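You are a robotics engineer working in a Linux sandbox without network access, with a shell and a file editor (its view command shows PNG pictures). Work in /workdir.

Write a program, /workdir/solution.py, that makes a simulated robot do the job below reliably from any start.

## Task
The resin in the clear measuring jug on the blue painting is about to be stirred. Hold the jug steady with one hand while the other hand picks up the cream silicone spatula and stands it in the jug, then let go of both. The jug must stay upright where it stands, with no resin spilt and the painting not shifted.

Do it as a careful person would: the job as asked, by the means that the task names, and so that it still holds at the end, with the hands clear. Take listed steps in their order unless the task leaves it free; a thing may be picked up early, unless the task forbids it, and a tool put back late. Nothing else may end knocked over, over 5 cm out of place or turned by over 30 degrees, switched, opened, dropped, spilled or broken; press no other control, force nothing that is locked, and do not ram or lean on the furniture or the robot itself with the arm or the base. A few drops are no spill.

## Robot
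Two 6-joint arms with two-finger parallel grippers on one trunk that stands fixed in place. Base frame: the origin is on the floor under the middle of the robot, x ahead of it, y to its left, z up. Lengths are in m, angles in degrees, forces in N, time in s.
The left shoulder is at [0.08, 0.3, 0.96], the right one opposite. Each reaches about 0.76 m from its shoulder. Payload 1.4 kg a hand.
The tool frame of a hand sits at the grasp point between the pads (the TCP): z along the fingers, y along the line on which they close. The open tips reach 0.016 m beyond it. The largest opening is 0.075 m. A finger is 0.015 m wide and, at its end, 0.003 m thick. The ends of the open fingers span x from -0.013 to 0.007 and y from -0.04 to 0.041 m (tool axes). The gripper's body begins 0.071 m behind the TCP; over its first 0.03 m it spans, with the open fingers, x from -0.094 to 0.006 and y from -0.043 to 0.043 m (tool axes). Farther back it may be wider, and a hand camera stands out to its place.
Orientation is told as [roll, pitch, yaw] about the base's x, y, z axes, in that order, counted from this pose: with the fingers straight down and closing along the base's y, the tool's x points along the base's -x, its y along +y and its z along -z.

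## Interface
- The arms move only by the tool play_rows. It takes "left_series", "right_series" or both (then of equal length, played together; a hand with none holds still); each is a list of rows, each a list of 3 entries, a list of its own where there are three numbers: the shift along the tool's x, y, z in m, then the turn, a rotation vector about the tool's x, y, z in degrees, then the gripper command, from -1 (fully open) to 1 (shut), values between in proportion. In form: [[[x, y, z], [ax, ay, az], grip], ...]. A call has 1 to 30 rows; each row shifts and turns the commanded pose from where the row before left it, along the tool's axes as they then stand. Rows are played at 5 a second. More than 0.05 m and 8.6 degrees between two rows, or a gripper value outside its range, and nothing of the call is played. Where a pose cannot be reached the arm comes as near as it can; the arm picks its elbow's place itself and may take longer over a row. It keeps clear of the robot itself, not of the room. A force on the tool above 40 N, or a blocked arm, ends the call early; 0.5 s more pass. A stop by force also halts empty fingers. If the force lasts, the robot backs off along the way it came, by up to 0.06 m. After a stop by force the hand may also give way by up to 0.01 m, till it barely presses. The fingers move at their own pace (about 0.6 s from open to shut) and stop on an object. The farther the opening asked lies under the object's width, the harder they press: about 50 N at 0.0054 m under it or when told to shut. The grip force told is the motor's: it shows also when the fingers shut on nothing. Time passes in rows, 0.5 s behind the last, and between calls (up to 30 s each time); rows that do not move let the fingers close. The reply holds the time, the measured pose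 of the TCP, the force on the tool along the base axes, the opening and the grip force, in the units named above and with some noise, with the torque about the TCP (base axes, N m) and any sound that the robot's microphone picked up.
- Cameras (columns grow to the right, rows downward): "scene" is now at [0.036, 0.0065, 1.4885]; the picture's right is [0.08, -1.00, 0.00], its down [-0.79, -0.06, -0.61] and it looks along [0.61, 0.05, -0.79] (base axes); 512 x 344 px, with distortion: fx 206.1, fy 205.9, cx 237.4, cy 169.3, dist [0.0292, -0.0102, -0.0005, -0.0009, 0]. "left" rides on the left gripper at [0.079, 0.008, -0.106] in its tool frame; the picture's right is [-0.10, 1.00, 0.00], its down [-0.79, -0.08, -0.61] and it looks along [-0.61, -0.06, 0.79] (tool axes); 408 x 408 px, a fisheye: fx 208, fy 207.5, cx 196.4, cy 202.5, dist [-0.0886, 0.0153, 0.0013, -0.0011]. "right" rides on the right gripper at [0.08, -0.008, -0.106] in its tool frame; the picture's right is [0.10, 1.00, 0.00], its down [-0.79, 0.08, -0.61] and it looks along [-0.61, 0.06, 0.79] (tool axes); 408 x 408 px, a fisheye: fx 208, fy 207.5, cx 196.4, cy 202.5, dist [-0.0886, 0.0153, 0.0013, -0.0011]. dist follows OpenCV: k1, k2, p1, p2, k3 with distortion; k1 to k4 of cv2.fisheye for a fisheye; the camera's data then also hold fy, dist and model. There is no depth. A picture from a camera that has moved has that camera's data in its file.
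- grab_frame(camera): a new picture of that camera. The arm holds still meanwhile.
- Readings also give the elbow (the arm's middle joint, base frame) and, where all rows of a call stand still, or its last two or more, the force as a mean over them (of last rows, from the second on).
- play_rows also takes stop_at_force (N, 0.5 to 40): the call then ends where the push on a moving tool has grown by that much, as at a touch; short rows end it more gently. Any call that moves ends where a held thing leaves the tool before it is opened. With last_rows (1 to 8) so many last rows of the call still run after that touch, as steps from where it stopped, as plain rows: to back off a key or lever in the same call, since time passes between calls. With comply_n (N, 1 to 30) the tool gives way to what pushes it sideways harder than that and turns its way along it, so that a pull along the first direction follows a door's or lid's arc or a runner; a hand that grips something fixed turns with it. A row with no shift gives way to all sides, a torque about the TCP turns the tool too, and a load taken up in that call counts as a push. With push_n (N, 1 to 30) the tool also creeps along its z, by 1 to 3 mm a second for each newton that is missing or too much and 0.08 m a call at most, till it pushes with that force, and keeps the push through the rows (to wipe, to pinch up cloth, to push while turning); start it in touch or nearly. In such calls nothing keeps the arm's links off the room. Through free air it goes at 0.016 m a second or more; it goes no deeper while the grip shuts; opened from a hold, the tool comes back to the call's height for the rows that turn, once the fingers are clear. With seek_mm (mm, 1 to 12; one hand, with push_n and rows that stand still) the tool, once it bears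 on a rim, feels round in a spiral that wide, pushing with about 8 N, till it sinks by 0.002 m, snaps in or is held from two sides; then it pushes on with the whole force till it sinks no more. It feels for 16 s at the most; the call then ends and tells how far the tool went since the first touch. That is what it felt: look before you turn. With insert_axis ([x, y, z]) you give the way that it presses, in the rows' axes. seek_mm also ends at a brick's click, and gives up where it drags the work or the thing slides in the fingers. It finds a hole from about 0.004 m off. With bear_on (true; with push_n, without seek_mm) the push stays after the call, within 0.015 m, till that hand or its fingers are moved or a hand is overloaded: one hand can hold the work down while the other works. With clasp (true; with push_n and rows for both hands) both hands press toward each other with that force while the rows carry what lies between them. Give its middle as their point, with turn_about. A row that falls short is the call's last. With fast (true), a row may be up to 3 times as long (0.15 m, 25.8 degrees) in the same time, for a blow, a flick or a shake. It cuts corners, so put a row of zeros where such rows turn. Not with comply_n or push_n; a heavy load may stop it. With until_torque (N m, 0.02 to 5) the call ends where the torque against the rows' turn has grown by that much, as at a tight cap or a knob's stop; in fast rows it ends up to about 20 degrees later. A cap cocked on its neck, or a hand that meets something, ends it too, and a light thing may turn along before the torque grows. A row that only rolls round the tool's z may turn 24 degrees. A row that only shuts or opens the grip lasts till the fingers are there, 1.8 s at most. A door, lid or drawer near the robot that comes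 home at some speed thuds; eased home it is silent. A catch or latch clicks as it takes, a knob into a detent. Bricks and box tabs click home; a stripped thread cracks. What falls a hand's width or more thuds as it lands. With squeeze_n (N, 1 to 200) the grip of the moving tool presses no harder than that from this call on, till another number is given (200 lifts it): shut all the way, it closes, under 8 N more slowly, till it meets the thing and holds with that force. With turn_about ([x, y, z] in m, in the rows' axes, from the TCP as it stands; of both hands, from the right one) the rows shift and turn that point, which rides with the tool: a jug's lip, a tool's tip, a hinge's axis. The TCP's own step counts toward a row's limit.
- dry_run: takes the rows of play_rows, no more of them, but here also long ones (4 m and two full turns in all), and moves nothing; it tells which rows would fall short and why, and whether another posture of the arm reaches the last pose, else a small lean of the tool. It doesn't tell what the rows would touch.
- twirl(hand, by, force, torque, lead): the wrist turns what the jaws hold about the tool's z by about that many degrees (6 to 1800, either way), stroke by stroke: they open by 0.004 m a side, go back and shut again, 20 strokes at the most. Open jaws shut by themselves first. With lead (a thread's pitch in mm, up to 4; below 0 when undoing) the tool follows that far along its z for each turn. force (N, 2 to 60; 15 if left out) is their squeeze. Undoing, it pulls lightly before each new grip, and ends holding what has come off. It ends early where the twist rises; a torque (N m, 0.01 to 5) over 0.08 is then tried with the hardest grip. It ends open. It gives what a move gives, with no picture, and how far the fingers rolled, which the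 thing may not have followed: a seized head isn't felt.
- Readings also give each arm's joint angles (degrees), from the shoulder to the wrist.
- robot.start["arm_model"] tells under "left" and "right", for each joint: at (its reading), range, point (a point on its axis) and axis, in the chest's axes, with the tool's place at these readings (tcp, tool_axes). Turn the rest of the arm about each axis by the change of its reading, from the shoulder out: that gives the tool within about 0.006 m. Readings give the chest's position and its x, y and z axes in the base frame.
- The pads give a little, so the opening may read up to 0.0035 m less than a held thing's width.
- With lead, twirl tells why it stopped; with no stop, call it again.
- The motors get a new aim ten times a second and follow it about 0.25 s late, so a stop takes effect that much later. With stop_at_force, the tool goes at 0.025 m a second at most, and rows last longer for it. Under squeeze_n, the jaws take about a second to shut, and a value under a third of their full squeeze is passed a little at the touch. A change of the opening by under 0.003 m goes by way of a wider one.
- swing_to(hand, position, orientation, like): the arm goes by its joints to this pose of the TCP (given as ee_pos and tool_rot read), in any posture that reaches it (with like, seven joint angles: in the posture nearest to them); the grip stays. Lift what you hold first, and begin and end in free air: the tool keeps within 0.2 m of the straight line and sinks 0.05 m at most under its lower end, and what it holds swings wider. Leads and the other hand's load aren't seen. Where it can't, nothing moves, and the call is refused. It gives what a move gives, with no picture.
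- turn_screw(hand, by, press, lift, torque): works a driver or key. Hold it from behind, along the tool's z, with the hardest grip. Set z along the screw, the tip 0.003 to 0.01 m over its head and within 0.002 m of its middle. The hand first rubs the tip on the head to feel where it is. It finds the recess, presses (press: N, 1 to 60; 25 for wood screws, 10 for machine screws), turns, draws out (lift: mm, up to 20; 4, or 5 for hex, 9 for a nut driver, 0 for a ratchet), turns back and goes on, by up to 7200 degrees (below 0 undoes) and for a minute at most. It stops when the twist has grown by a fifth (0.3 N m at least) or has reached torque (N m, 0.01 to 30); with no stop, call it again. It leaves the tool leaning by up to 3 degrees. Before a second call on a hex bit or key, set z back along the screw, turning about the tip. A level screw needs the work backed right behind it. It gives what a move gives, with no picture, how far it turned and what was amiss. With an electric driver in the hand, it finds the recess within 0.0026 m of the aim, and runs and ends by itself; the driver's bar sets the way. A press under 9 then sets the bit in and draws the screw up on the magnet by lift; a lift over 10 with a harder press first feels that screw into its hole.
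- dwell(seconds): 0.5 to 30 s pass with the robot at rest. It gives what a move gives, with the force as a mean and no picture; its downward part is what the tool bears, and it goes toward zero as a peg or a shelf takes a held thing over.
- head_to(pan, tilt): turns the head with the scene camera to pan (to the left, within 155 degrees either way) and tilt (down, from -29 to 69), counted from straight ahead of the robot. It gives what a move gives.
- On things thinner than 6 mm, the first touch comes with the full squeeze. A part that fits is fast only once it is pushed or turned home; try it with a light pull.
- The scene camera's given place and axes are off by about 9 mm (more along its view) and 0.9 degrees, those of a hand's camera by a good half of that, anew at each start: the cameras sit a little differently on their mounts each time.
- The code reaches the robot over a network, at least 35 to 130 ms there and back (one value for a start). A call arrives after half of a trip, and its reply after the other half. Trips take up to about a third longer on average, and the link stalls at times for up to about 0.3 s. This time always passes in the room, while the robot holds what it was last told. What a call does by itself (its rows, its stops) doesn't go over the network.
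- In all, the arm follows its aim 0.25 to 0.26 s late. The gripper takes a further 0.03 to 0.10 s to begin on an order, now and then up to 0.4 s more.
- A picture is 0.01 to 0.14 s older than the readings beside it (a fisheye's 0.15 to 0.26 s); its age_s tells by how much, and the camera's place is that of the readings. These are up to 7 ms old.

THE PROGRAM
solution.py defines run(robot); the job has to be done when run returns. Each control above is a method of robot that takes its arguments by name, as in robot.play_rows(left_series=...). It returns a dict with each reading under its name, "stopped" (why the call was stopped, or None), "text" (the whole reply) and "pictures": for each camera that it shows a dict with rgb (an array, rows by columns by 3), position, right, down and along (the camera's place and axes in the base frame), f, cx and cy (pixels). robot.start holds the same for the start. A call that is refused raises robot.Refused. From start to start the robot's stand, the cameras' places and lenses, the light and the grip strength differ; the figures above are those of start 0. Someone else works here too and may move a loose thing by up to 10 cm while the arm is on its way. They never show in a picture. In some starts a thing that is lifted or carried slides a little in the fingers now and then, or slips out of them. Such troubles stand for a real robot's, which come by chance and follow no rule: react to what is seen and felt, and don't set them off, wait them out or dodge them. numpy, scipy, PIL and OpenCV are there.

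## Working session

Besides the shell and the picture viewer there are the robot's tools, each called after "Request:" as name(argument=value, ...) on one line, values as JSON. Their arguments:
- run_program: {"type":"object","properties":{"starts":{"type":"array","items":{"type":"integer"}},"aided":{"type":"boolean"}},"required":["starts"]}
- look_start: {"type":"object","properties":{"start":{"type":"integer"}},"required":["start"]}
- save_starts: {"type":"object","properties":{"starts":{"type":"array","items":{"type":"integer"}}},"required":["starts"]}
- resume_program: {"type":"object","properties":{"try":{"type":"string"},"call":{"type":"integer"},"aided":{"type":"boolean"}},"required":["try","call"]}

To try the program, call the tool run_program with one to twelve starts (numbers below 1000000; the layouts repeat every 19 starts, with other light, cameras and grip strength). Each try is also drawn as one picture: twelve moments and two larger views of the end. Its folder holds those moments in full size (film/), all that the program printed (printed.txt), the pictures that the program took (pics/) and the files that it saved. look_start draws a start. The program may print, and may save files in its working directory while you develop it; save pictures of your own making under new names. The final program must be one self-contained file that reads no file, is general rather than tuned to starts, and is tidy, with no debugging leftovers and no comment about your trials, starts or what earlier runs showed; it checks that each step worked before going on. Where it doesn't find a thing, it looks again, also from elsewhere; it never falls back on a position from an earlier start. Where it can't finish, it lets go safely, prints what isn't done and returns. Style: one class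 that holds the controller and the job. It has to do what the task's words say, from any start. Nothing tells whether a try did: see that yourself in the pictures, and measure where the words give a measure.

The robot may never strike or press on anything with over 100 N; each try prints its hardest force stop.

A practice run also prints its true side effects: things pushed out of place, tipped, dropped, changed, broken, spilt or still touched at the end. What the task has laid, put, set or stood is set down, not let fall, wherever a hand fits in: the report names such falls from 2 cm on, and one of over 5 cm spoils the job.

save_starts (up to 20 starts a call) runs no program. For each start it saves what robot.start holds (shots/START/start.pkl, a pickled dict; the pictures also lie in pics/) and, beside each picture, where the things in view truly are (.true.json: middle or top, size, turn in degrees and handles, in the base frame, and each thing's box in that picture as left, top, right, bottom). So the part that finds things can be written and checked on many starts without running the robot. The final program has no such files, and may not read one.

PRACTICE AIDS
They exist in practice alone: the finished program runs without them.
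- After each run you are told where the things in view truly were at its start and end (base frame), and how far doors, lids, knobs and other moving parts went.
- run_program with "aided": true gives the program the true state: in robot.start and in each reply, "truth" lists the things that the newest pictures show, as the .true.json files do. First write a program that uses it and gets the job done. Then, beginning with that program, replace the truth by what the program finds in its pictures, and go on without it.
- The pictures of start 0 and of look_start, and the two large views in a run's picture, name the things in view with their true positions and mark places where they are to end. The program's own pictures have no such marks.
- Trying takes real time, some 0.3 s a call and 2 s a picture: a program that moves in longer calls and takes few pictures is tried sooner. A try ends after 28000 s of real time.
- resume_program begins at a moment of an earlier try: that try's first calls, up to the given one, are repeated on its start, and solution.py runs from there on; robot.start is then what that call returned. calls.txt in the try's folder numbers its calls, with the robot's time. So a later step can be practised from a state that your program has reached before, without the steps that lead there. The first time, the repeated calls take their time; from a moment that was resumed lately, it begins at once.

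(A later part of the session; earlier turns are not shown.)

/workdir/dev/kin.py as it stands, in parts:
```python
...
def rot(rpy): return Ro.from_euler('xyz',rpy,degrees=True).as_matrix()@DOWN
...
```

View /workdir/dev/a.png

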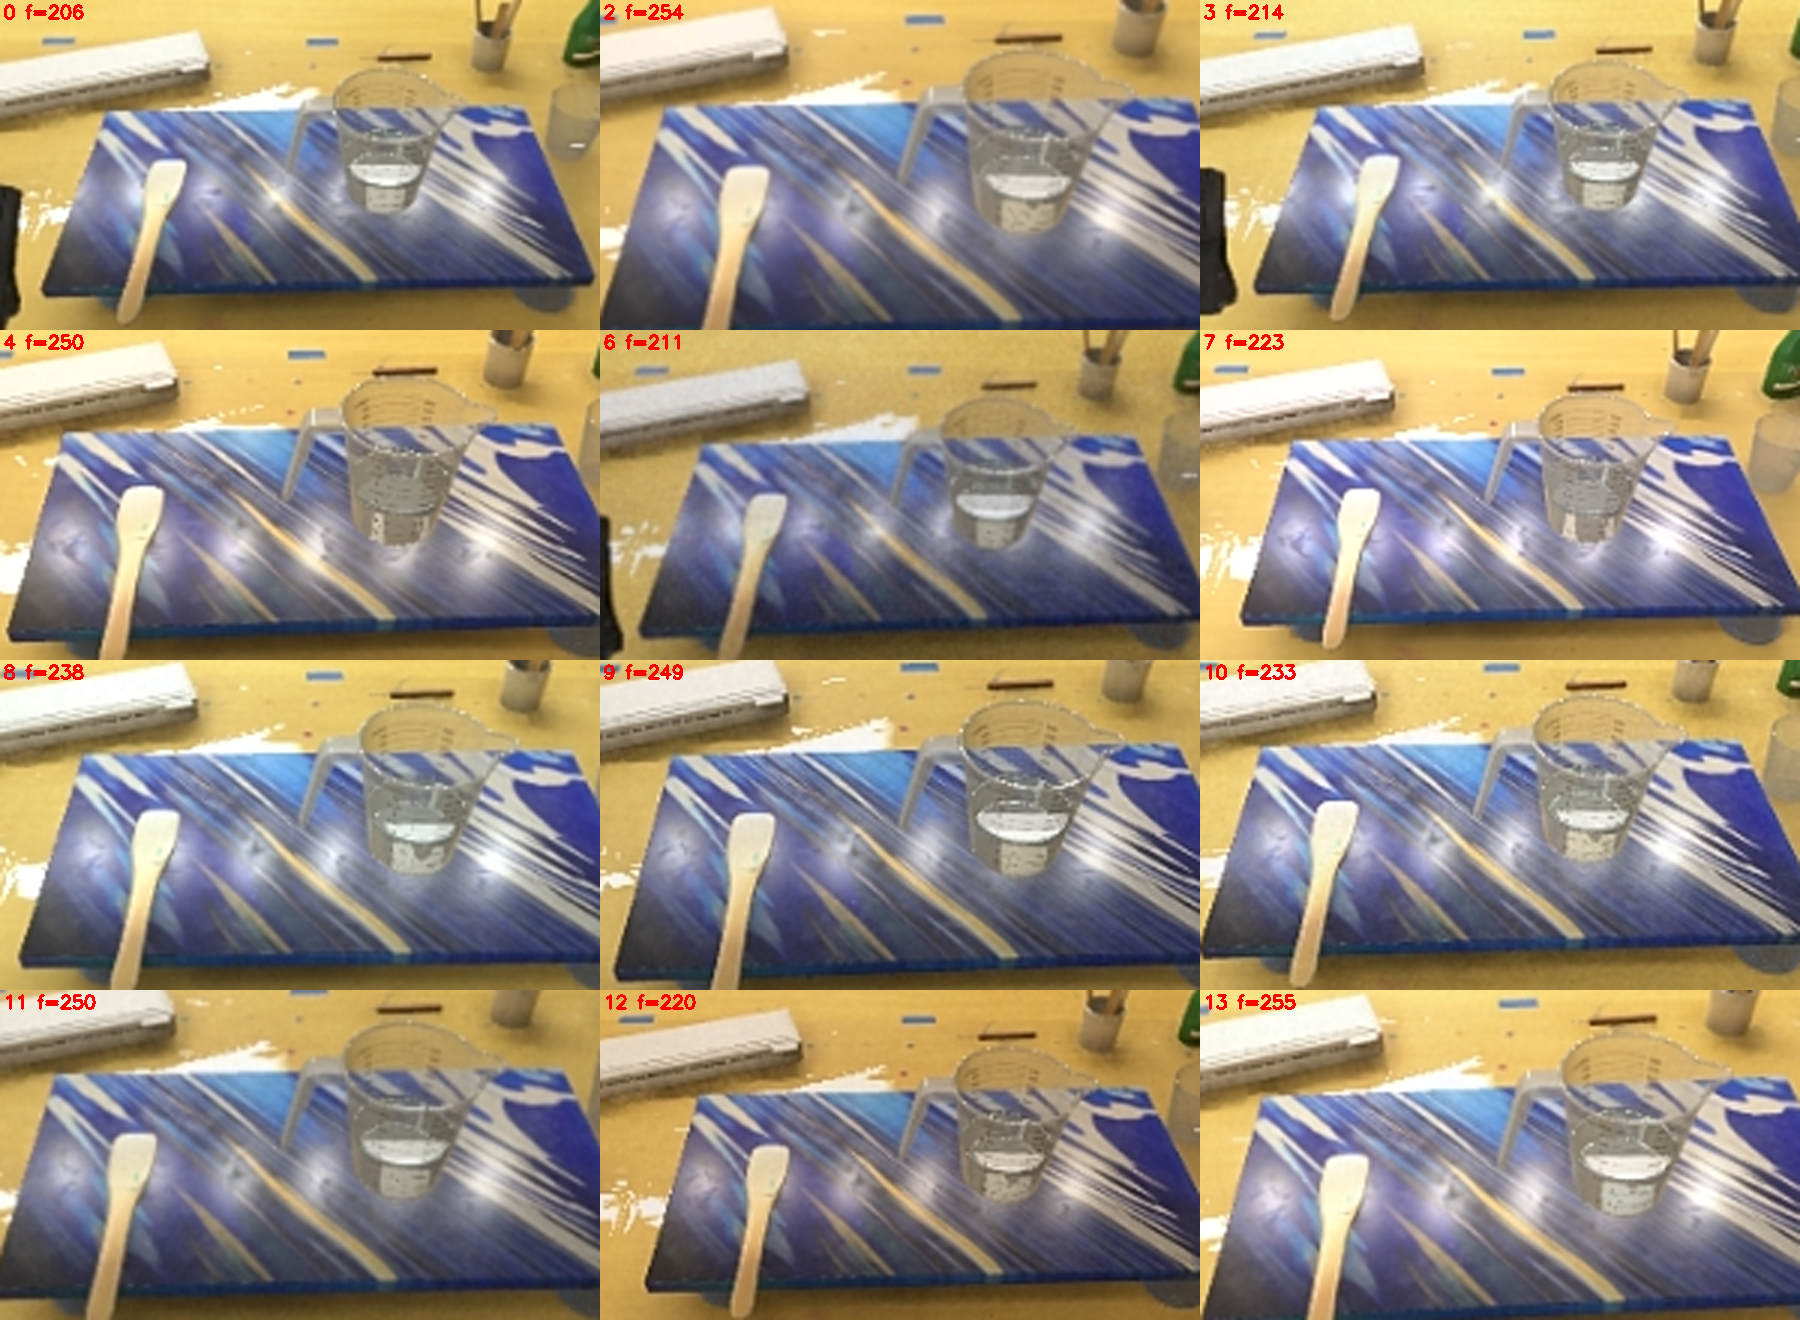

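```bash
cd /workdir; cat > dev/v2.py <<'E'
import pickle,numpy as np,sys
sys.path.insert(0,'dev')
from kin import *
np.set_printoptions(precision=0,suppress=True,linewidth=200)
for s in (0,2,3,6,8,9,10,11,12,13):
    log=pickle.load(open(f'runs/008_start{s}/log.pkl','rb'))
    out=[]
    for i in (18,19,20,21,24,27,29,31):
        c,p,st,tr=log[i]
        t=[x for x in tr if x['name']=='silicone spatula']
        if not t: continue
        R=rot(st['left_tool_rot']); d=R.T@(np.array(t[0]['centre'])-st['left_ee_pos'])
        out.append('%3.0f/%2.0f/%+3.0f'%(np.hypot(d[0],d[2])*1000,np.degrees(np.arctan2(d[0],d[2])),d[1]*1000))
    print(s,' '.join(out))
    first={}
    for c,p,st,tr in log:
        for x in tr:
            if 'centre' in x and x['name'] not in('silicone spatula','stand cup','mixing cup'):
                f=first.setdefault(x['name'],np.array(x['centre']))
                if np.linalg.norm(f-x['centre'])>0.008: print('   moved',x['name'],f*1000,x['centre'])
E
python dev/v2.py; cat runs/008_start0/printed.txt | head -30
```

```text
0 100/55/ +7  99/54/ +7  98/55/ +6  99/59/ +2  99/59/ -1 101/60/ -1 100/59/ -0 101/60/ +1
   moved stir stick [ 957. -297.  937.] [1.002, -0.277, 0.937]
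   moved stir stick [ 957. -297.  937.] [0.996, -0.326, 0.937]
   moved stir stick [ 957. -297.  937.] [1.002, -0.277, 0.937]
   moved stir stick [ 957. -297.  937.] [0.996, -0.326, 0.937]
   moved stir stick [ 957. -297.  937.] [1.002, -0.277, 0.937]
   moved stir stick [ 957. -297.  937.] [0.996, -0.326, 0.937]
   moved stir stick [ 957. -297.  937.] [1.002, -0.277, 0.937]
   moved stir stick [ 957. -297.  937.] [1.002, -0.277, 0.937]
   moved stir stick [ 957. -297.  937.] [1.002, -0.277, 0.937]
   moved stir stick [ 957. -297.  937.] [0.996, -0.326, 0.937]
   moved stir stick [ 957. -297.  937.] [1.002, -0.277, 0.937]
   moved stir stick [ 957. -297.  937.] [1.002, -0.277, 0.937]
   moved stir stick [ 957. -297.  937.] [0.996, -0.326, 0.937]
   moved stir stick [ 957. -297.  937.] [1.002, -0.277, 0.937]
   moved stir stick [ 957. -297.  937.] [0.996, -0.326, 0.937]
   moved stir stick [ 957. -297.  937.] [1.002, -0.277, 0.937]
   moved stir stick [ 957. -297.  937.] [0.996, -0.326, 0.937]
   moved stir stick [ 957. -297.  937.] [1.002, -0.277, 0.937]
   moved stir stick [ 957. -297.  937.] [0.996, -0.326, 0.937]
   moved stir stick [ 957. -297.  937.] [1.002, -0.277, 0.937]
   moved stir stick [ 957. -297.  937.] [0.996, -0.326, 0.937]
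   moved stir stick [ 957. -297.  937.] [1.002, -0.277, 0.937]
   moved stir stick [ 957. -297.  937.] [0.996, -0.326, 0.937]
   moved stir stick [ 957. -297.  937.] [1.002, -0.277, 0.937]
   moved stir stick [ 957. -297.  937.] [0.996, -0.326, 0.937]
   moved stir stick [ 957. -297.  937.] [1.002, -0.277, 0.937]
   moved stir stick [ 957. -297.  937.] [0.996, -0.326, 0.937]
   moved stir stick [ 957. -297.  937.] [1.002, -0.277, 0.937]
   moved stir stick [ 957. -297.  937.] [0.996, -0.326, 0.937]
   moved stir stick [ 957. -297.  937.] [1.002, -0.277, 0.937]
   moved stir stick [ 957. -297.  937.] [0.996, -0.326, 0.937]
   moved stir stick [ 957. -297.  937.] [1.002, -0.277, 0.937]
   moved stir stick [ 957. -297.  937.] [0.996, -0.326, 0.937]
   moved stir stick [ 957. -297.  937.] [1.002, -0.277, 0.937]
   moved stir stick [ 957. -297.  937.] [0.996, -0.326, 0.937]
   moved stir stick [ 957. -297.  937.] [1.002, -0.277, 0.937]
   moved stir stick [ 957. -297.  937.] [0.996, -0.326, 0.937]
   moved stir stick [ 957. -297.  937.] [1.002, -0.277, 0.937]
   moved stir stick [ 957. -297.  937.] [0.996, -0.326, 0.937]
   moved stir stick [ 957. -297.  937.] [1.002, -0.277, 0.937]
   moved stir stick [ 957. -297.  937.] [0.996, -0.326, 0.937]
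   moved stir stick [ 957. -297.  937.] [1.002, -0.277, 0.937]
   moved stir stick [ 957. -297.  937.] [0.996, -0.326, 0.937]
   moved stir stick [ 957. -297.  937.] [1.002, -0.277, 0.937]
   moved stir stick [ 957. -297.  937.] [0.996, -0.326, 0.937]
   moved stir stick [ 957. -297.  937.] [1.002, -0.277, 0.937]
   moved stir stick [ 957. -297.  937.] [0.996, -0.326, 0.937]
   moved stir stick [ 957. -297.  937.] [1.002, -0.277, 0.937]
   moved stir stick [ 957. -297.  937.] [0.996, -0.326, 0.937]
   moved stir stick [ 957. -297.  937.] [1.002, -0.277, 0.937]
   moved stir stick [ 957. -297.  937.] [0.996, -0.326, 0.937]
   moved stir stick [ 957. -297.  937.] [1.002, -0.277, 0.937]
   moved stir stick [ 957. -297.  937.] [0.996, -0.326, 0.937]
   moved stir stick [ 957. -297.  937.] [1.002, -0.277, 0.937]
   moved stir stick [ 957. -297.  937.] [0.996, -0.326, 0.937]
   moved stir stick [ 957. -297.  937.] [1.002, -0.277, 0.937]
   moved stir stick [ 957. -297.  937.] [0.996, -0.326, 0.937]
2  99/57/ -6  98/56/ -7  99/56/-10 101/58/ -7 101/60/ -8 102/59/ -9 104/60/ -8 104/60/ -8
   moved stir stick [ 957. -347.  937.] [1.002, -0.327, 0.937]
   moved stir stick [ 957. -347.  937.] [0.996, -0.376, 0.937]
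   moved stir stick [ 957. -347.  937.] [1.002, -0.327, 0.937]
   moved stir stick [ 957. -347.  937.] [0.996, -0.376, 0.937]
   moved stir stick [ 957. -347.  937.] [1.002, -0.327, 0.937]
   moved stir stick [ 957. -347.  937.] [0.996, -0.376, 0.937]
   moved stir stick [ 957. -347.  937.] [1.002, -0.327, 0.937]
   moved stir stick [ 957. -347.  937.] [1.002, -0.327, 0.937]
   moved stir stick [ 957. -347.  937.] [1.002, -0.327, 0.937]
   moved stir stick [ 957. -347.  937.] [1.002, -0.327, 0.937]
   moved stir stick [ 957. -347.  937.] [1.002, -0.327, 0.937]
   moved stir stick [ 957. -347.  937.] [1.002, -0.327, 0.937]
   moved stir stick [ 957. -347.  937.] [1.002, -0.327, 0.937]
   moved stir stick [ 957. -347.  937.] [0.996, -0.376, 0.937]
   moved stir stick [ 957. -347.  937.] [1.002, -0.327, 0.937]
   moved stir stick [ 957. -347.  937.] [0.996, -0.376, 0.937]
   moved stir stick [ 957. -347.  937.] [1.002, -0.327, 0.937]
   moved stir stick [ 957. -347.  937.] [0.996, -0.376, 0.937]
   moved stir stick [ 957. -347.  937.] [1.002, -0.327, 0.937]
   moved stir stick [ 957. -347.  937.] [0.996, -0.376, 0.937]
   moved stir stick [ 957. -347.  937.] [1.002, -0.327, 0.937]
   moved stir stick [ 957. -347.  937.] [0.996, -0.376, 0.937]
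   moved stir stick [ 957. -347.  937.] [1.002, -0.327, 0.937]
   moved stir stick [ 957. -347.  937.] [0.996, -0.376, 0.937]
   moved stir stick [ 957. -347.  937.] [1.002, -0.327, 0.937]
   moved stir stick [ 957. -347.  937.] [0.996, -0.376, 0.937]
   moved stir stick [ 957. -347.  937.] [1.002, -0.327, 0.937]
   moved stir stick [ 957. -347.  937.] [0.996, -0.376, 0.937]
   moved stir stick [ 957. -347.  937.] [1.002, -0.327, 0.937]
   moved stir stick [ 957. -347.  937.] [0.996, -0.376, 0.937]
   moved stir stick [ 957. -347.  937.] [1.002, -0.327, 0.937]
   moved stir stick [ 957. -347.  937.] [0.996, -0.376, 0.937]
   moved stir stick [ 957. -347.  937.] [1.002, -0.327, 0.937]
   moved stir stick [ 957. -347.  937.] [0.996, -0.376, 0.937]
   moved stir stick [ 957. -347.  937.] [1.002, -0.327, 0.937]
   moved stir stick [ 957. -347.  937.] [0.996, -0.376, 0.937]
   moved stir stick [ 957. -347.  937.] [1.002, -0.327, 0.937]
   moved stir stick [ 957. -347.  937.] [0.996, -0.376, 0.937]
   moved stir stick [ 957. -347.  937.] [1.002, -0.327, 0.937]
   moved stir stick [ 957. -347.  937.] [0.996, -0.376, 0.937]
   moved stir stick [ 957. -347.  937.] [1.002, -0.327, 0.937]
   moved stir stick [ 957. -347.  937.] [0.996, -0.376, 0.937]
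   moved stir stick [ 957. -347.  937.] [1.002, -0.327, 0.937]
   moved stir stick [ 957. -347.  937.] [0.996, -0.376, 0.937]
   moved stir stick [ 957. -347.  937.] [1.002, -0.327, 0.937]
   moved stir stick [ 957. -347.  937.] [0.996, -0.376, 0.937]
   moved stir stick [ 957. -347.  937.] [1.002, -0.327, 0.937]
   moved stir stick [ 957. -347.  937.] [0.996, -0.376, 0.937]
   moved stir stick [ 957. -347.  937.] [1.002, -0.327, 0.937]
   moved stir stick [ 957. -347.  937.] [0.996, -0.376, 0.937]
   moved stir stick [ 957. -347.  937.] [1.002, -0.327, 0.937]
   moved stir stick [ 957. -347.  937.] [0.996, -0.376, 0.937]
   moved stir stick [ 957. -347.  937.] [1.002, -0.327, 0.937]
   moved stir stick [ 957. -347.  937.] [0.996, -0.376, 0.937]
3  99/57/ -4  99/56/ -4  96/56/ -4  97/65/ -5  99/65/ -8  99/66/ -7 100/65/ -6 100/65/ -7
   moved stir stick [ 957. -297.  937.] [1.002, -0.277, 0.937]
   moved stir stick [ 957. -297.  937.] [1.002, -0.277, 0.937]
   moved stir stick [ 957. -297.  937.] [1.002, -0.277, 0.937]
   moved stir stick [ 957. -297.  937.] [1.002, -0.277, 0.937]
   moved stir stick [ 957. -297.  937.] [1.002, -0.277, 0.937]
   moved stir stick [ 957. -297.  937.] [1.002, -0.277, 0.937]
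   moved stir stick [ 957. -297.  937.] [1.002, -0.277, 0.937]
   moved stir stick [ 957. -297.  937.] [1.002, -0.277, 0.937]
   moved stir stick [ 957. -297.  937.] [1.002, -0.277, 0.937]
   moved stir stick [ 957. -297.  937.] [1.002, -0.277, 0.937]
   moved stir stick [ 957. -297.  937.] [1.002, -0.277, 0.937]
   moved stir stick [ 957. -297.  937.] [1.002, -0.277, 0.937]
   moved stir stick [ 957. -297.  937.] [1.002, -0.277, 0.937]
   moved stir stick [ 957. -297.  937.] [1.002, -0.277, 0.937]
   moved stir stick [ 957. -297.  937.] [1.002, -0.277, 0.937]
   moved stir stick [ 957. -297.  937.] [1.002, -0.277, 0.937]
   moved stir stick [ 957. -297.  937.] [1.002, -0.277, 0.937]
   moved stir stick [ 957. -297.  937.] [1.002, -0.277, 0.937]
   moved stir stick [ 957. -297.  937.] [1.002, -0.277, 0.937]
   moved stir stick [ 957. -297.  937.] [1.002, -0.277, 0.937]
   moved stir stick [ 957. -297.  937.] [1.002, -0.277, 0.937]
   moved stir stick [ 957. -297.  937.] [1.002, -0.277, 0.937]
   moved stir stick [ 957. -297.  937.] [1.002, -0.277, 0.937]
   moved stir stick [ 957. -297.  937.] [1.002, -0.277, 0.937]
   moved stir stick [ 957. -297.  937.] [1.002, -0.277, 0.937]
   moved stir stick [ 957. -297.  937.] [1.002, -0.277, 0.937]
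   moved stir stick [ 957. -297.  937.] [1.002, -0.277, 0.937]
   moved stir stick [ 957. -297.  937.] [1.002, -0.277, 0.937]
   moved stir stick [ 957. -297.  937.] [1.002, -0.277, 0.937]
   moved stir stick [ 957. -297.  937.] [1.002, -0.277, 0.937]
6  99/56/ -1  99/56/ -2  98/56/ -2  98/56/ -8  99/55/-10 101/56/-10 102/56/ -9 101/57/ -8
   moved stir stick [ 957. -297.  937.] [1.002, -0.277, 0.937]
   moved stir stick [ 957. -297.  937.] [0.996, -0.326, 0.937]
   moved stir stick [ 957. -297.  937.] [1.002, -0.277, 0.937]
   moved stir stick [ 957. -297.  937.] [0.996, -0.326, 0.937]
   moved stir stick [ 957. -297.  937.] [1.002, -0.277, 0.937]
   moved stir stick [ 957. -297.  937.] [0.996, -0.326, 0.937]
   moved stir stick [ 957. -297.  937.] [1.002, -0.277, 0.937]
   moved stir stick [ 957. -297.  937.] [1.002, -0.277, 0.937]
   moved stir stick [ 957. -297.  937.] [1.002, -0.277, 0.937]
   moved stir stick [ 957. -297.  937.] [1.002, -0.277, 0.937]
   moved stir stick [ 957. -297.  937.] [1.002, -0.277, 0.937]
   moved stir stick [ 957. -297.  937.] [0.996, -0.326, 0.937]
   moved stir stick [ 957. -297.  937.] [1.002, -0.277, 0.937]
   moved stir stick [ 957. -297.  937.] [0.996, -0.326, 0.937]
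   moved stir stick [ 957. -297.  937.] [1.002, -0.277, 0.937]
   moved stir stick [ 957. -297.  937.] [0.996, -0.326, 0.937]
   moved stir stick [ 957. -297.  937.] [1.002, -0.277, 0.937]
   moved stir stick [ 957. -297.  937.] [0.996, -0.326, 0.937]
   moved stir stick [ 957. -297.  937.] [1.002, -0.277, 0.937]
   moved stir stick [ 957. -297.  937.] [0.996, -0.326, 0.937]
   moved stir stick [ 957. -297.  937.] [1.002, -0.277, 0.937]
   moved stir stick [ 957. -297.  937.] [0.996, -0.326, 0.937]
   moved stir stick [ 957. -297.  937.] [1.002, -0.277, 0.937]
   moved stir stick [ 957. -297.  937.] [0.996, -0.326, 0.937]
   moved stir stick [ 957. -297.  937.] [1.002, -0.277, 0.937]
   moved stir stick [ 957. -297.  937.] [0.996, -0.326, 0.937]
   moved stir stick [ 957. -297.  937.] [1.002, -0.277, 0.937]
   moved stir stick [ 957. -297.  937.] [0.996, -0.326, 0.937]
   moved stir stick [ 957. -297.  937.] [1.002, -0.277, 0.937]
   moved stir stick [ 957. -297.  937.] [0.996, -0.326, 0.937]
   moved stir stick [ 957. -297.  937.] [1.002, -0.277, 0.937]
   moved stir stick [ 957. -297.  937.] [0.996, -0.326, 0.937]
   moved stir stick [ 957. -297.  937.] [1.002, -0.277, 0.937]
   moved stir stick [ 957. -297.  937.] [0.996, -0.326, 0.937]
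   moved stir stick [ 957. -297.  937.] [1.002, -0.277, 0.937]
   moved stir stick [ 957. -297.  937.] [0.996, -0.326, 0.937]
   moved stir stick [ 957. -297.  937.] [1.002, -0.277, 0.937]
   moved stir stick [ 957. -297.  937.] [0.996, -0.326, 0.937]
   moved stir stick [ 957. -297.  937.] [1.002, -0.277, 0.937]
   moved stir stick [ 957. -297.  937.] [0.996, -0.326, 0.937]
   moved stir stick [ 957. -297.  937.] [1.002, -0.277, 0.937]
   moved stir stick [ 957. -297.  937.] [0.996, -0.326, 0.937]
   moved stir stick [ 957. -297.  937.] [1.002, -0.277, 0.937]
   moved stir stick [ 957. -297.  937.] [0.996, -0.326, 0.937]
   moved stir stick [ 957. -297.  937.] [1.002, -0.277, 0.937]
   moved stir stick [ 957. -297.  937.] [0.996, -0.326, 0.937]
   moved stir stick [ 957. -297.  937.] [1.002, -0.277, 0.937]
   moved stir stick [ 957. -297.  937.] [0.996, -0.326, 0.937]
   moved stir stick [ 957. -297.  937.] [1.002, -0.277, 0.937]
   moved stir stick [ 957. -297.  937.] [0.996, -0.326, 0.937]
   moved stir stick [ 957. -297.  937.] [1.002, -0.277, 0.937]
   moved stir stick [ 957. -297.  937.] [0.996, -0.326, 0.937]
   moved stir stick [ 957. -297.  937.] [1.002, -0.277, 0.937]
   moved stir stick [ 957. -297.  937.] [0.996, -0.326, 0.937]
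   moved stir stick [ 957. -297.  937.] [1.002, -0.277, 0.937]
   moved stir stick [ 957. -297.  937.] [0.996, -0.326, 0.937]
8 100/56/+14  99/57/+13  98/57/+14  96/54/ -9  97/55/-11 101/56/ -9 102/56/ -8 101/59/ -8
   moved stir stick [ 957. -347.  937.] [1.002, -0.327, 0.937]
   moved stir stick [ 957. -347.  937.] [1.002, -0.327, 0.937]
   moved stir stick [ 957. -347.  937.] [1.002, -0.327, 0.937]
   moved stir stick [ 957. -347.  937.] [0.996, -0.376, 0.937]
   moved stir stick [ 957. -347.  937.] [1.002, -0.327, 0.937]
   moved stir stick [ 957. -347.  937.] [0.996, -0.376, 0.937]
   moved stir stick [ 957. -347.  937.] [1.002, -0.327, 0.937]
   moved stir stick [ 957. -347.  937.] [0.996, -0.376, 0.937]
   moved stir stick [ 957. -347.  937.] [1.002, -0.327, 0.937]
   moved stir stick [ 957. -347.  937.] [0.996, -0.376, 0.937]
   moved stir stick [ 957. -347.  937.] [1.002, -0.327, 0.937]
   moved stir stick [ 957. -347.  937.] [0.996, -0.376, 0.937]
   moved stir stick [ 957. -347.  937.] [1.002, -0.327, 0.937]
   moved stir stick [ 957. -347.  937.] [1.002, -0.327, 0.937]
   moved stir stick [ 957. -347.  937.] [1.002, -0.327, 0.937]
   moved stir stick [ 957. -347.  937.] [0.996, -0.376, 0.937]
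   moved stir stick [ 957. -347.  937.] [1.002, -0.327, 0.937]
   moved stir stick [ 957. -347.  937.] [0.996, -0.376, 0.937]
   moved stir stick [ 957. -347.  937.] [1.002, -0.327, 0.937]
   moved stir stick [ 957. -347.  937.] [0.996, -0.376, 0.937]
   moved stir stick [ 957. -347.  937.] [1.002, -0.327, 0.937]
   moved stir stick [ 957. -347.  937.] [0.996, -0.376, 0.937]
   moved stir stick [ 957. -347.  937.] [1.002, -0.327, 0.937]
   moved stir stick [ 957. -347.  937.] [0.996, -0.376, 0.937]
   moved stir stick [ 957. -347.  937.] [1.002, -0.327, 0.937]
   moved stir stick [ 957. -347.  937.] [0.996, -0.376, 0.937]
   moved stir stick [ 957. -347.  937.] [1.002, -0.327, 0.937]
   moved stir stick [ 957. -347.  937.] [0.996, -0.376, 0.937]
   moved stir stick [ 957. -347.  937.] [1.002, -0.327, 0.937]
   moved stir stick [ 957. -347.  937.] [0.996, -0.376, 0.937]
   moved stir stick [ 957. -347.  937.] [1.002, -0.327, 0.937]
   moved stir stick [ 957. -347.  937.] [0.996, -0.376, 0.937]
   moved stir stick [ 957. -347.  937.] [1.002, -0.327, 0.937]
   moved stir stick [ 957. -347.  937.] [0.996, -0.376, 0.937]
< truncated lines 238-319 >
...r stick [ 957. -347.  937.] [1.002, -0.327, 0.937]
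   moved stir stick [ 957. -347.  937.] [0.996, -0.376, 0.937]
   moved stir stick [ 957. -347.  937.] [1.002, -0.327, 0.937]
   moved stir stick [ 957. -347.  937.] [0.996, -0.376, 0.937]
10  98/56/-13  98/57/-15  98/55/-16 108/66/ +3 108/65/ +2 107/64/ +3 107/64/ +4 107/64/ +4
   moved stir stick [ 957. -347.  937.] [1.002, -0.327, 0.937]
   moved stir stick [ 957. -347.  937.] [1.002, -0.327, 0.937]
   moved stir stick [ 957. -347.  937.] [1.002, -0.327, 0.937]
   moved stir stick [ 957. -347.  937.] [0.996, -0.376, 0.937]
   moved stir stick [ 957. -347.  937.] [1.002, -0.327, 0.937]
   moved stir stick [ 957. -347.  937.] [0.996, -0.376, 0.937]
   moved stir stick [ 957. -347.  937.] [1.002, -0.327, 0.937]
   moved stir stick [ 957. -347.  937.] [0.996, -0.376, 0.937]
   moved stir stick [ 957. -347.  937.] [1.002, -0.327, 0.937]
   moved stir stick [ 957. -347.  937.] [1.002, -0.327, 0.937]
   moved stir stick [ 957. -347.  937.] [1.002, -0.327, 0.937]
   moved stir stick [ 957. -347.  937.] [1.002, -0.327, 0.937]
   moved stir stick [ 957. -347.  937.] [1.002, -0.327, 0.937]
   moved stir stick [ 957. -347.  937.] [0.996, -0.376, 0.937]
   moved stir stick [ 957. -347.  937.] [1.002, -0.327, 0.937]
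   moved stir stick [ 957. -347.  937.] [0.996, -0.376, 0.937]
   moved stir stick [ 957. -347.  937.] [1.002, -0.327, 0.937]
   moved stir stick [ 957. -347.  937.] [0.996, -0.376, 0.937]
   moved stir stick [ 957. -347.  937.] [1.002, -0.327, 0.937]
   moved stir stick [ 957. -347.  937.] [0.996, -0.376, 0.937]
   moved stir stick [ 957. -347.  937.] [1.002, -0.327, 0.937]
   moved stir stick [ 957. -347.  937.] [0.996, -0.376, 0.937]
   moved stir stick [ 957. -347.  937.] [1.002, -0.327, 0.937]
   moved stir stick [ 957. -347.  937.] [0.996, -0.376, 0.937]
   moved stir stick [ 957. -347.  937.] [1.002, -0.327, 0.937]
   moved stir stick [ 957. -347.  937.] [0.996, -0.376, 0.937]
   moved stir stick [ 957. -347.  937.] [1.002, -0.327, 0.937]
   moved stir stick [ 957. -347.  937.] [0.996, -0.376, 0.937]
   moved stir stick [ 957. -347.  937.] [1.002, -0.327, 0.937]
   moved stir stick [ 957. -347.  937.] [0.996, -0.376, 0.937]
   moved stir stick [ 957. -347.  937.] [1.002, -0.327, 0.937]
   moved stir stick [ 957. -347.  937.] [0.996, -0.376, 0.937]
   moved stir stick [ 957. -347.  937.] [1.002, -0.327, 0.937]
   moved stir stick [ 957. -347.  937.] [0.996, -0.376, 0.937]
   moved stir stick [ 957. -347.  937.] [1.002, -0.327, 0.937]
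   moved stir stick [ 957. -347.  937.] [0.996, -0.376, 0.937]
   moved stir stick [ 957. -347.  937.] [1.002, -0.327, 0.937]
   moved stir stick [ 957. -347.  937.] [0.996, -0.376, 0.937]
   moved stir stick [ 957. -347.  937.] [1.002, -0.327, 0.937]
   moved stir stick [ 957. -347.  937.] [0.996, -0.376, 0.937]
   moved stir stick [ 957. -347.  937.] [1.002, -0.327, 0.937]
   moved stir stick [ 957. -347.  937.] [0.996, -0.376, 0.937]
   moved stir stick [ 957. -347.  937.] [1.002, -0.327, 0.937]
   moved stir stick [ 957. -347.  937.] [0.996, -0.376, 0.937]
   moved stir stick [ 957. -347.  937.] [1.002, -0.327, 0.937]
   moved stir stick [ 957. -347.  937.] [0.996, -0.376, 0.937]
   moved stir stick [ 957. -347.  937.] [1.002, -0.327, 0.937]
   moved stir stick [ 957. -347.  937.] [0.996, -0.376, 0.937]
   moved stir stick [ 957. -347.  937.] [1.002, -0.327, 0.937]
   moved stir stick [ 957. -347.  937.] [0.996, -0.376, 0.937]
   moved stir stick [ 957. -347.  937.] [1.002, -0.327, 0.937]
   moved stir stick [ 957. -347.  937.] [0.996, -0.376, 0.937]
   moved stir stick [ 957. -347.  937.] [1.002, -0.327, 0.937]
   moved stir stick [ 957. -347.  937.] [0.996, -0.376, 0.937]
   moved stir stick [ 957. -347.  937.] [1.002, -0.327, 0.937]
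   moved stir stick [ 957. -347.  937.] [0.996, -0.376, 0.937]
   moved stir stick [ 957. -347.  937.] [1.002, -0.327, 0.937]
   moved stir stick [ 957. -347.  937.] [0.996, -0.376, 0.937]
11  97/55/-17  97/56/-18  97/55/-20 108/63/ +4 108/62/ +3 108/62/ +3 107/61/ +5 107/62/ +6
   moved stir stick [ 957. -347.  937.] [1.002, -0.327, 0.937]
   moved stir stick [ 957. -347.  937.] [0.996, -0.376, 0.937]
   moved stir stick [ 957. -347.  937.] [1.002, -0.327, 0.937]
   moved stir stick [ 957. -347.  937.] [0.996, -0.376, 0.937]
   moved stir stick [ 957. -347.  937.] [1.002, -0.327, 0.937]
   moved stir stick [ 957. -347.  937.] [0.996, -0.376, 0.937]
   moved stir stick [ 957. -347.  937.] [1.002, -0.327, 0.937]
   moved stir stick [ 957. -347.  937.] [1.002, -0.327, 0.937]
   moved stir stick [ 957. -347.  937.] [1.002, -0.327, 0.937]
   moved stir stick [ 957. -347.  937.] [0.996, -0.376, 0.937]
   moved stir stick [ 957. -347.  937.] [1.002, -0.327, 0.937]
   moved stir stick [ 957. -347.  937.] [0.996, -0.376, 0.937]
   moved stir stick [ 957. -347.  937.] [1.002, -0.327, 0.937]
   moved stir stick [ 957. -347.  937.] [0.996, -0.376, 0.937]
   moved stir stick [ 957. -347.  937.] [1.002, -0.327, 0.937]
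   moved stir stick [ 957. -347.  937.] [0.996, -0.376, 0.937]
   moved stir stick [ 957. -347.  937.] [1.002, -0.327, 0.937]
   moved stir stick [ 957. -347.  937.] [0.996, -0.376, 0.937]
   moved stir stick [ 957. -347.  937.] [1.002, -0.327, 0.937]
   moved stir stick [ 957. -347.  937.] [0.996, -0.376, 0.937]
   moved stir stick [ 957. -347.  937.] [1.002, -0.327, 0.937]
   moved stir stick [ 957. -347.  937.] [0.996, -0.376, 0.937]
   moved stir stick [ 957. -347.  937.] [1.002, -0.327, 0.937]
   moved stir stick [ 957. -347.  937.] [0.996, -0.376, 0.937]
   moved stir stick [ 957. -347.  937.] [1.002, -0.327, 0.937]
   moved stir stick [ 957. -347.  937.] [0.996, -0.376, 0.937]
   moved stir stick [ 957. -347.  937.] [1.002, -0.327, 0.937]
   moved stir stick [ 957. -347.  937.] [0.996, -0.376, 0.937]
   moved stir stick [ 957. -347.  937.] [1.002, -0.327, 0.937]
   moved stir stick [ 957. -347.  937.] [0.996, -0.376, 0.937]
   moved stir stick [ 957. -347.  937.] [1.002, -0.327, 0.937]
   moved stir stick [ 957. -347.  937.] [0.996, -0.376, 0.937]
   moved stir stick [ 957. -347.  937.] [1.002, -0.327, 0.937]
   moved stir stick [ 957. -347.  937.] [0.996, -0.376, 0.937]
   moved stir stick [ 957. -347.  937.] [1.002, -0.327, 0.937]
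   moved stir stick [ 957. -347.  937.] [0.996, -0.376, 0.937]
   moved stir stick [ 957. -347.  937.] [1.002, -0.327, 0.937]
   moved stir stick [ 957. -347.  937.] [0.996, -0.376, 0.937]
   moved stir stick [ 957. -347.  937.] [1.002, -0.327, 0.937]
   moved stir stick [ 957. -347.  937.] [0.996, -0.376, 0.937]
   moved stir stick [ 957. -347.  937.] [1.002, -0.327, 0.937]
   moved stir stick [ 957. -347.  937.] [0.996, -0.376, 0.937]
   moved stir stick [ 957. -347.  937.] [1.002, -0.327, 0.937]
   moved stir stick [ 957. -347.  937.] [0.996, -0.376, 0.937]
   moved stir stick [ 957. -347.  937.] [1.002, -0.327, 0.937]
   moved stir stick [ 957. -347.  937.] [0.996, -0.376, 0.937]
   moved stir stick [ 957. -347.  937.] [1.002, -0.327, 0.937]
   moved stir stick [ 957. -347.  937.] [0.996, -0.376, 0.937]
   moved stir stick [ 957. -347.  937.] [1.002, -0.327, 0.937]
   moved stir stick [ 957. -347.  937.] [0.996, -0.376, 0.937]
   moved stir stick [ 957. -347.  937.] [1.002, -0.327, 0.937]
   moved stir stick [ 957. -347.  937.] [0.996, -0.376, 0.937]
   moved stir stick [ 957. -347.  937.] [1.002, -0.327, 0.937]
   moved stir stick [ 957. -347.  937.] [0.996, -0.376, 0.937]
   moved stir stick [ 957. -347.  937.] [1.002, -0.327, 0.937]
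   moved stir stick [ 957. -347.  937.] [0.996, -0.376, 0.937]
   moved stir stick [ 957. -347.  937.] [1.002, -0.327, 0.937]
   moved stir stick [ 957. -347.  937.] [0.996, -0.376, 0.937]
12 100/57/ +2  99/57/ +1  99/58/ -0 101/58/ -1 102/58/ -4 103/58/ -2 103/58/ -1 103/58/ -1
   moved stir stick [ 957. -347.  937.] [1.002, -0.327, 0.937]
   moved stir stick [ 957. -347.  937.] [0.996, -0.376, 0.937]
   moved stir stick [ 957. -347.  937.] [1.002, -0.327, 0.937]
   moved stir stick [ 957. -347.  937.] [0.996, -0.376, 0.937]
   moved stir stick [ 957. -347.  937.] [1.002, -0.327, 0.937]
   moved stir stick [ 957. -347.  937.] [0.996, -0.376, 0.937]
   moved stir stick [ 957. -347.  937.] [1.002, -0.327, 0.937]
   moved stir stick [ 957. -347.  937.] [1.002, -0.327, 0.937]
   moved stir stick [ 957. -347.  937.] [1.002, -0.327, 0.937]
   moved stir stick [ 957. -347.  937.] [1.002, -0.327, 0.937]
   moved stir stick [ 957. -347.  937.] [1.002, -0.327, 0.937]
   moved stir stick [ 957. -347.  937.] [0.996, -0.376, 0.937]
   moved stir stick [ 957. -347.  937.] [1.002, -0.327, 0.937]
   moved stir stick [ 957. -347.  937.] [0.996, -0.376, 0.937]
   moved stir stick [ 957. -347.  937.] [1.002, -0.327, 0.937]
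   moved stir stick [ 957. -347.  937.] [0.996, -0.376, 0.937]
   moved stir stick [ 957. -347.  937.] [1.002, -0.327, 0.937]
   moved stir stick [ 957. -347.  937.] [0.996, -0.376, 0.937]
   moved stir stick [ 957. -347.  937.] [1.002, -0.327, 0.937]
   moved stir stick [ 957. -347.  937.] [0.996, -0.376, 0.937]
   moved stir stick [ 957. -347.  937.] [1.002, -0.327, 0.937]
   moved stir stick [ 957. -347.  937.] [0.996, -0.376, 0.937]
   moved stir stick [ 957. -347.  937.] [1.002, -0.327, 0.937]
   moved stir stick [ 957. -347.  937.] [0.996, -0.376, 0.937]
   moved stir stick [ 957. -347.  937.] [1.002, -0.327, 0.937]
   moved stir stick [ 957. -347.  937.] [0.996, -0.376, 0.937]
   moved stir stick [ 957. -347.  937.] [1.002, -0.327, 0.937]
   moved stir stick [ 957. -347.  937.] [0.996, -0.376, 0.937]
   moved stir stick [ 957. -347.  937.] [1.002, -0.327, 0.937]
   moved stir stick [ 957. -347.  937.] [0.996, -0.376, 0.937]
   moved stir stick [ 957. -347.  937.] [1.002, -0.327, 0.937]
   moved stir stick [ 957. -347.  937.] [0.996, -0.376, 0.937]
   moved stir stick [ 957. -347.  937.] [1.002, -0.327, 0.937]
   moved stir stick [ 957. -347.  937.] [0.996, -0.376, 0.937]
   moved stir stick [ 957. -347.  937.] [1.002, -0.327, 0.937]
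   moved stir stick [ 957. -347.  937.] [0.996, -0.376, 0.937]
   moved stir stick [ 957. -347.  937.] [1.002, -0.327, 0.937]
   moved stir stick [ 957. -347.  937.] [0.996, -0.376, 0.937]
   moved stir stick [ 957. -347.  937.] [1.002, -0.327, 0.937]
   moved stir stick [ 957. -347.  937.] [0.996, -0.376, 0.937]
   moved stir stick [ 957. -347.  937.] [1.002, -0.327, 0.937]
   moved stir stick [ 957. -347.  937.] [0.996, -0.376, 0.937]
   moved stir stick [ 957. -347.  937.] [1.002, -0.327, 0.937]
   moved stir stick [ 957. -347.  937.] [0.996, -0.376, 0.937]
   moved stir stick [ 957. -347.  937.] [1.002, -0.327, 0.937]
   moved stir stick [ 957. -347.  937.] [0.996, -0.376, 0.937]
   moved stir stick [ 957. -347.  937.] [1.002, -0.327, 0.937]
   moved stir stick [ 957. -347.  937.] [0.996, -0.376, 0.937]
   moved stir stick [ 957. -347.  937.] [1.002, -0.327, 0.937]
   moved stir stick [ 957. -347.  937.] [0.996, -0.376, 0.937]
   moved stir stick [ 957. -347.  937.] [1.002, -0.327, 0.937]
   moved stir stick [ 957. -347.  937.] [0.996, -0.376, 0.937]
   moved stir stick [ 957. -347.  937.] [1.002, -0.327, 0.937]
   moved stir stick [ 957. -347.  937.] [0.996, -0.376, 0.937]
   moved stir stick [ 957. -347.  937.] [1.002, -0.327, 0.937]
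   moved stir stick [ 957. -347.  937.] [0.996, -0.376, 0.937]
13  99/55/+15  99/55/+15  97/55/+15  96/52/ -5  98/53/ -6 100/54/ -6 101/54/ -4 100/56/ -5
   moved stir stick [ 957. -347.  937.] [1.002, -0.327, 0.937]
   moved stir stick [ 957. -347.  937.] [0.996, -0.376, 0.937]
   moved stir stick [ 957. -347.  937.] [1.002, -0.327, 0.937]
   moved stir stick [ 957. -347.  937.] [0.996, -0.376, 0.937]
   moved stir stick [ 957. -347.  937.] [1.002, -0.327, 0.937]
   moved stir stick [ 957. -347.  937.] [0.996, -0.376, 0.937]
   moved stir stick [ 957. -347.  937.] [1.002, -0.327, 0.937]
   moved stir stick [ 957. -347.  937.] [1.002, -0.327, 0.937]
   moved stir stick [ 957. -347.  937.] [1.002, -0.327, 0.937]
   moved stir stick [ 957. -347.  937.] [1.002, -0.327, 0.937]
   moved stir stick [ 957. -347.  937.] [1.002, -0.327, 0.937]
   moved stir stick [ 957. -347.  937.] [0.996, -0.376, 0.937]
   moved stir stick [ 957. -347.  937.] [1.002, -0.327, 0.937]
   moved stir stick [ 957. -347.  937.] [0.996, -0.376, 0.937]
   moved stir stick [ 957. -347.  937.] [1.002, -0.327, 0.937]
   moved stir stick [ 957. -347.  937.] [0.996, -0.376, 0.937]
   moved stir stick [ 957. -347.  937.] [1.002, -0.327, 0.937]
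   moved stir stick [ 957. -347.  937.] [0.996, -0.376, 0.937]
   moved stir stick [ 957. -347.  937.] [1.002, -0.327, 0.937]
   moved stir stick [ 957. -347.  937.] [0.996, -0.376, 0.937]
   moved stir stick [ 957. -347.  937.] [1.002, -0.327, 0.937]
   moved stir stick [ 957. -347.  937.] [0.996, -0.376, 0.937]
   moved stir stick [ 957. -347.  937.] [1.002, -0.327, 0.937]
   moved stir stick [ 957. -347.  937.] [0.996, -0.376, 0.937]
   moved stir stick [ 957. -347.  937.] [1.002, -0.327, 0.937]
   moved stir stick [ 957. -347.  937.] [0.996, -0.376, 0.937]
   moved stir stick [ 957. -347.  937.] [1.002, -0.327, 0.937]
   moved stir stick [ 957. -347.  937.] [0.996, -0.376, 0.937]
   moved stir stick [ 957. -347.  937.] [1.002, -0.327, 0.937]
   moved stir stick [ 957. -347.  937.] [0.996, -0.376, 0.937]
   moved stir stick [ 957. -347.  937.] [1.002, -0.327, 0.937]
   moved stir stick [ 957. -347.  937.] [0.996, -0.376, 0.937]
   moved stir stick [ 957. -347.  937.] [1.002, -0.327, 0.937]
   moved stir stick [ 957. -347.  937.] [0.996, -0.376, 0.937]
   moved stir stick [ 957. -347.  937.] [1.002, -0.327, 0.937]
   moved stir stick [ 957. -347.  937.] [0.996, -0.376, 0.937]
   moved stir stick [ 957. -347.  937.] [1.002, -0.327, 0.937]
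   moved stir stick [ 957. -347.  937.] [0.996, -0.376, 0.937]
   moved stir stick [ 957. -347.  937.] [1.002, -0.327, 0.937]
   moved stir stick [ 957. -347.  937.] [0.996, -0.376, 0.937]
   moved stir stick [ 957. -347.  937.] [1.002, -0.327, 0.937]
   moved stir stick [ 957. -347.  937.] [0.996, -0.376, 0.937]
   moved stir stick [ 957. -347.  937.] [1.002, -0.327, 0.937]
   moved stir stick [ 957. -347.  937.] [0.996, -0.376, 0.937]
   moved stir stick [ 957. -347.  937.] [1.002, -0.327, 0.937]
   moved stir stick [ 957. -347.  937.] [0.996, -0.376, 0.937]
   moved stir stick [ 957. -347.  937.] [1.002, -0.327, 0.937]
   moved stir stick [ 957. -347.  937.] [0.996, -0.376, 0.937]
   moved stir stick [ 957. -347.  937.] [1.002, -0.327, 0.937]
   moved stir stick [ 957. -347.  937.] [0.996, -0.376, 0.937]
   moved stir stick [ 957. -347.  937.] [1.002, -0.327, 0.937]
   moved stir stick [ 957. -347.  937.] [0.996, -0.376, 0.937]
   moved stir stick [ 957. -347.  937.] [1.002, -0.327, 0.937]
   moved stir stick [ 957. -347.  937.] [0.996, -0.376, 0.937]
   moved stir stick [ 957. -347.  937.] [1.002, -0.327, 0.937]
   moved stir stick [ 957. -347.  937.] [0.996, -0.376, 0.937]
```

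```bash
cd /workdir; cat > dev/v3.py <<'E'
import pickle,cv2,numpy as np,sys
rows=[]
for s in (6,9):
    log=pickle.load(open(f'runs/008_start{s}/log.pkl','rb'))
    ims=[]
    for i in (1,4,6):
        im=log[i][1]['rgb'][::-1,::-1,::-1][130:408,40:380]
        ims.append(cv2.resize(im,None,fx=1.75,fy=1.75,interpolation=cv2.INTER_CUBIC))
    rows.append(np.hstack(ims))
cv2.imwrite('dev/a.png',np.vstack(rows))
E
python dev/v3.py
```

```text
(no output)
```

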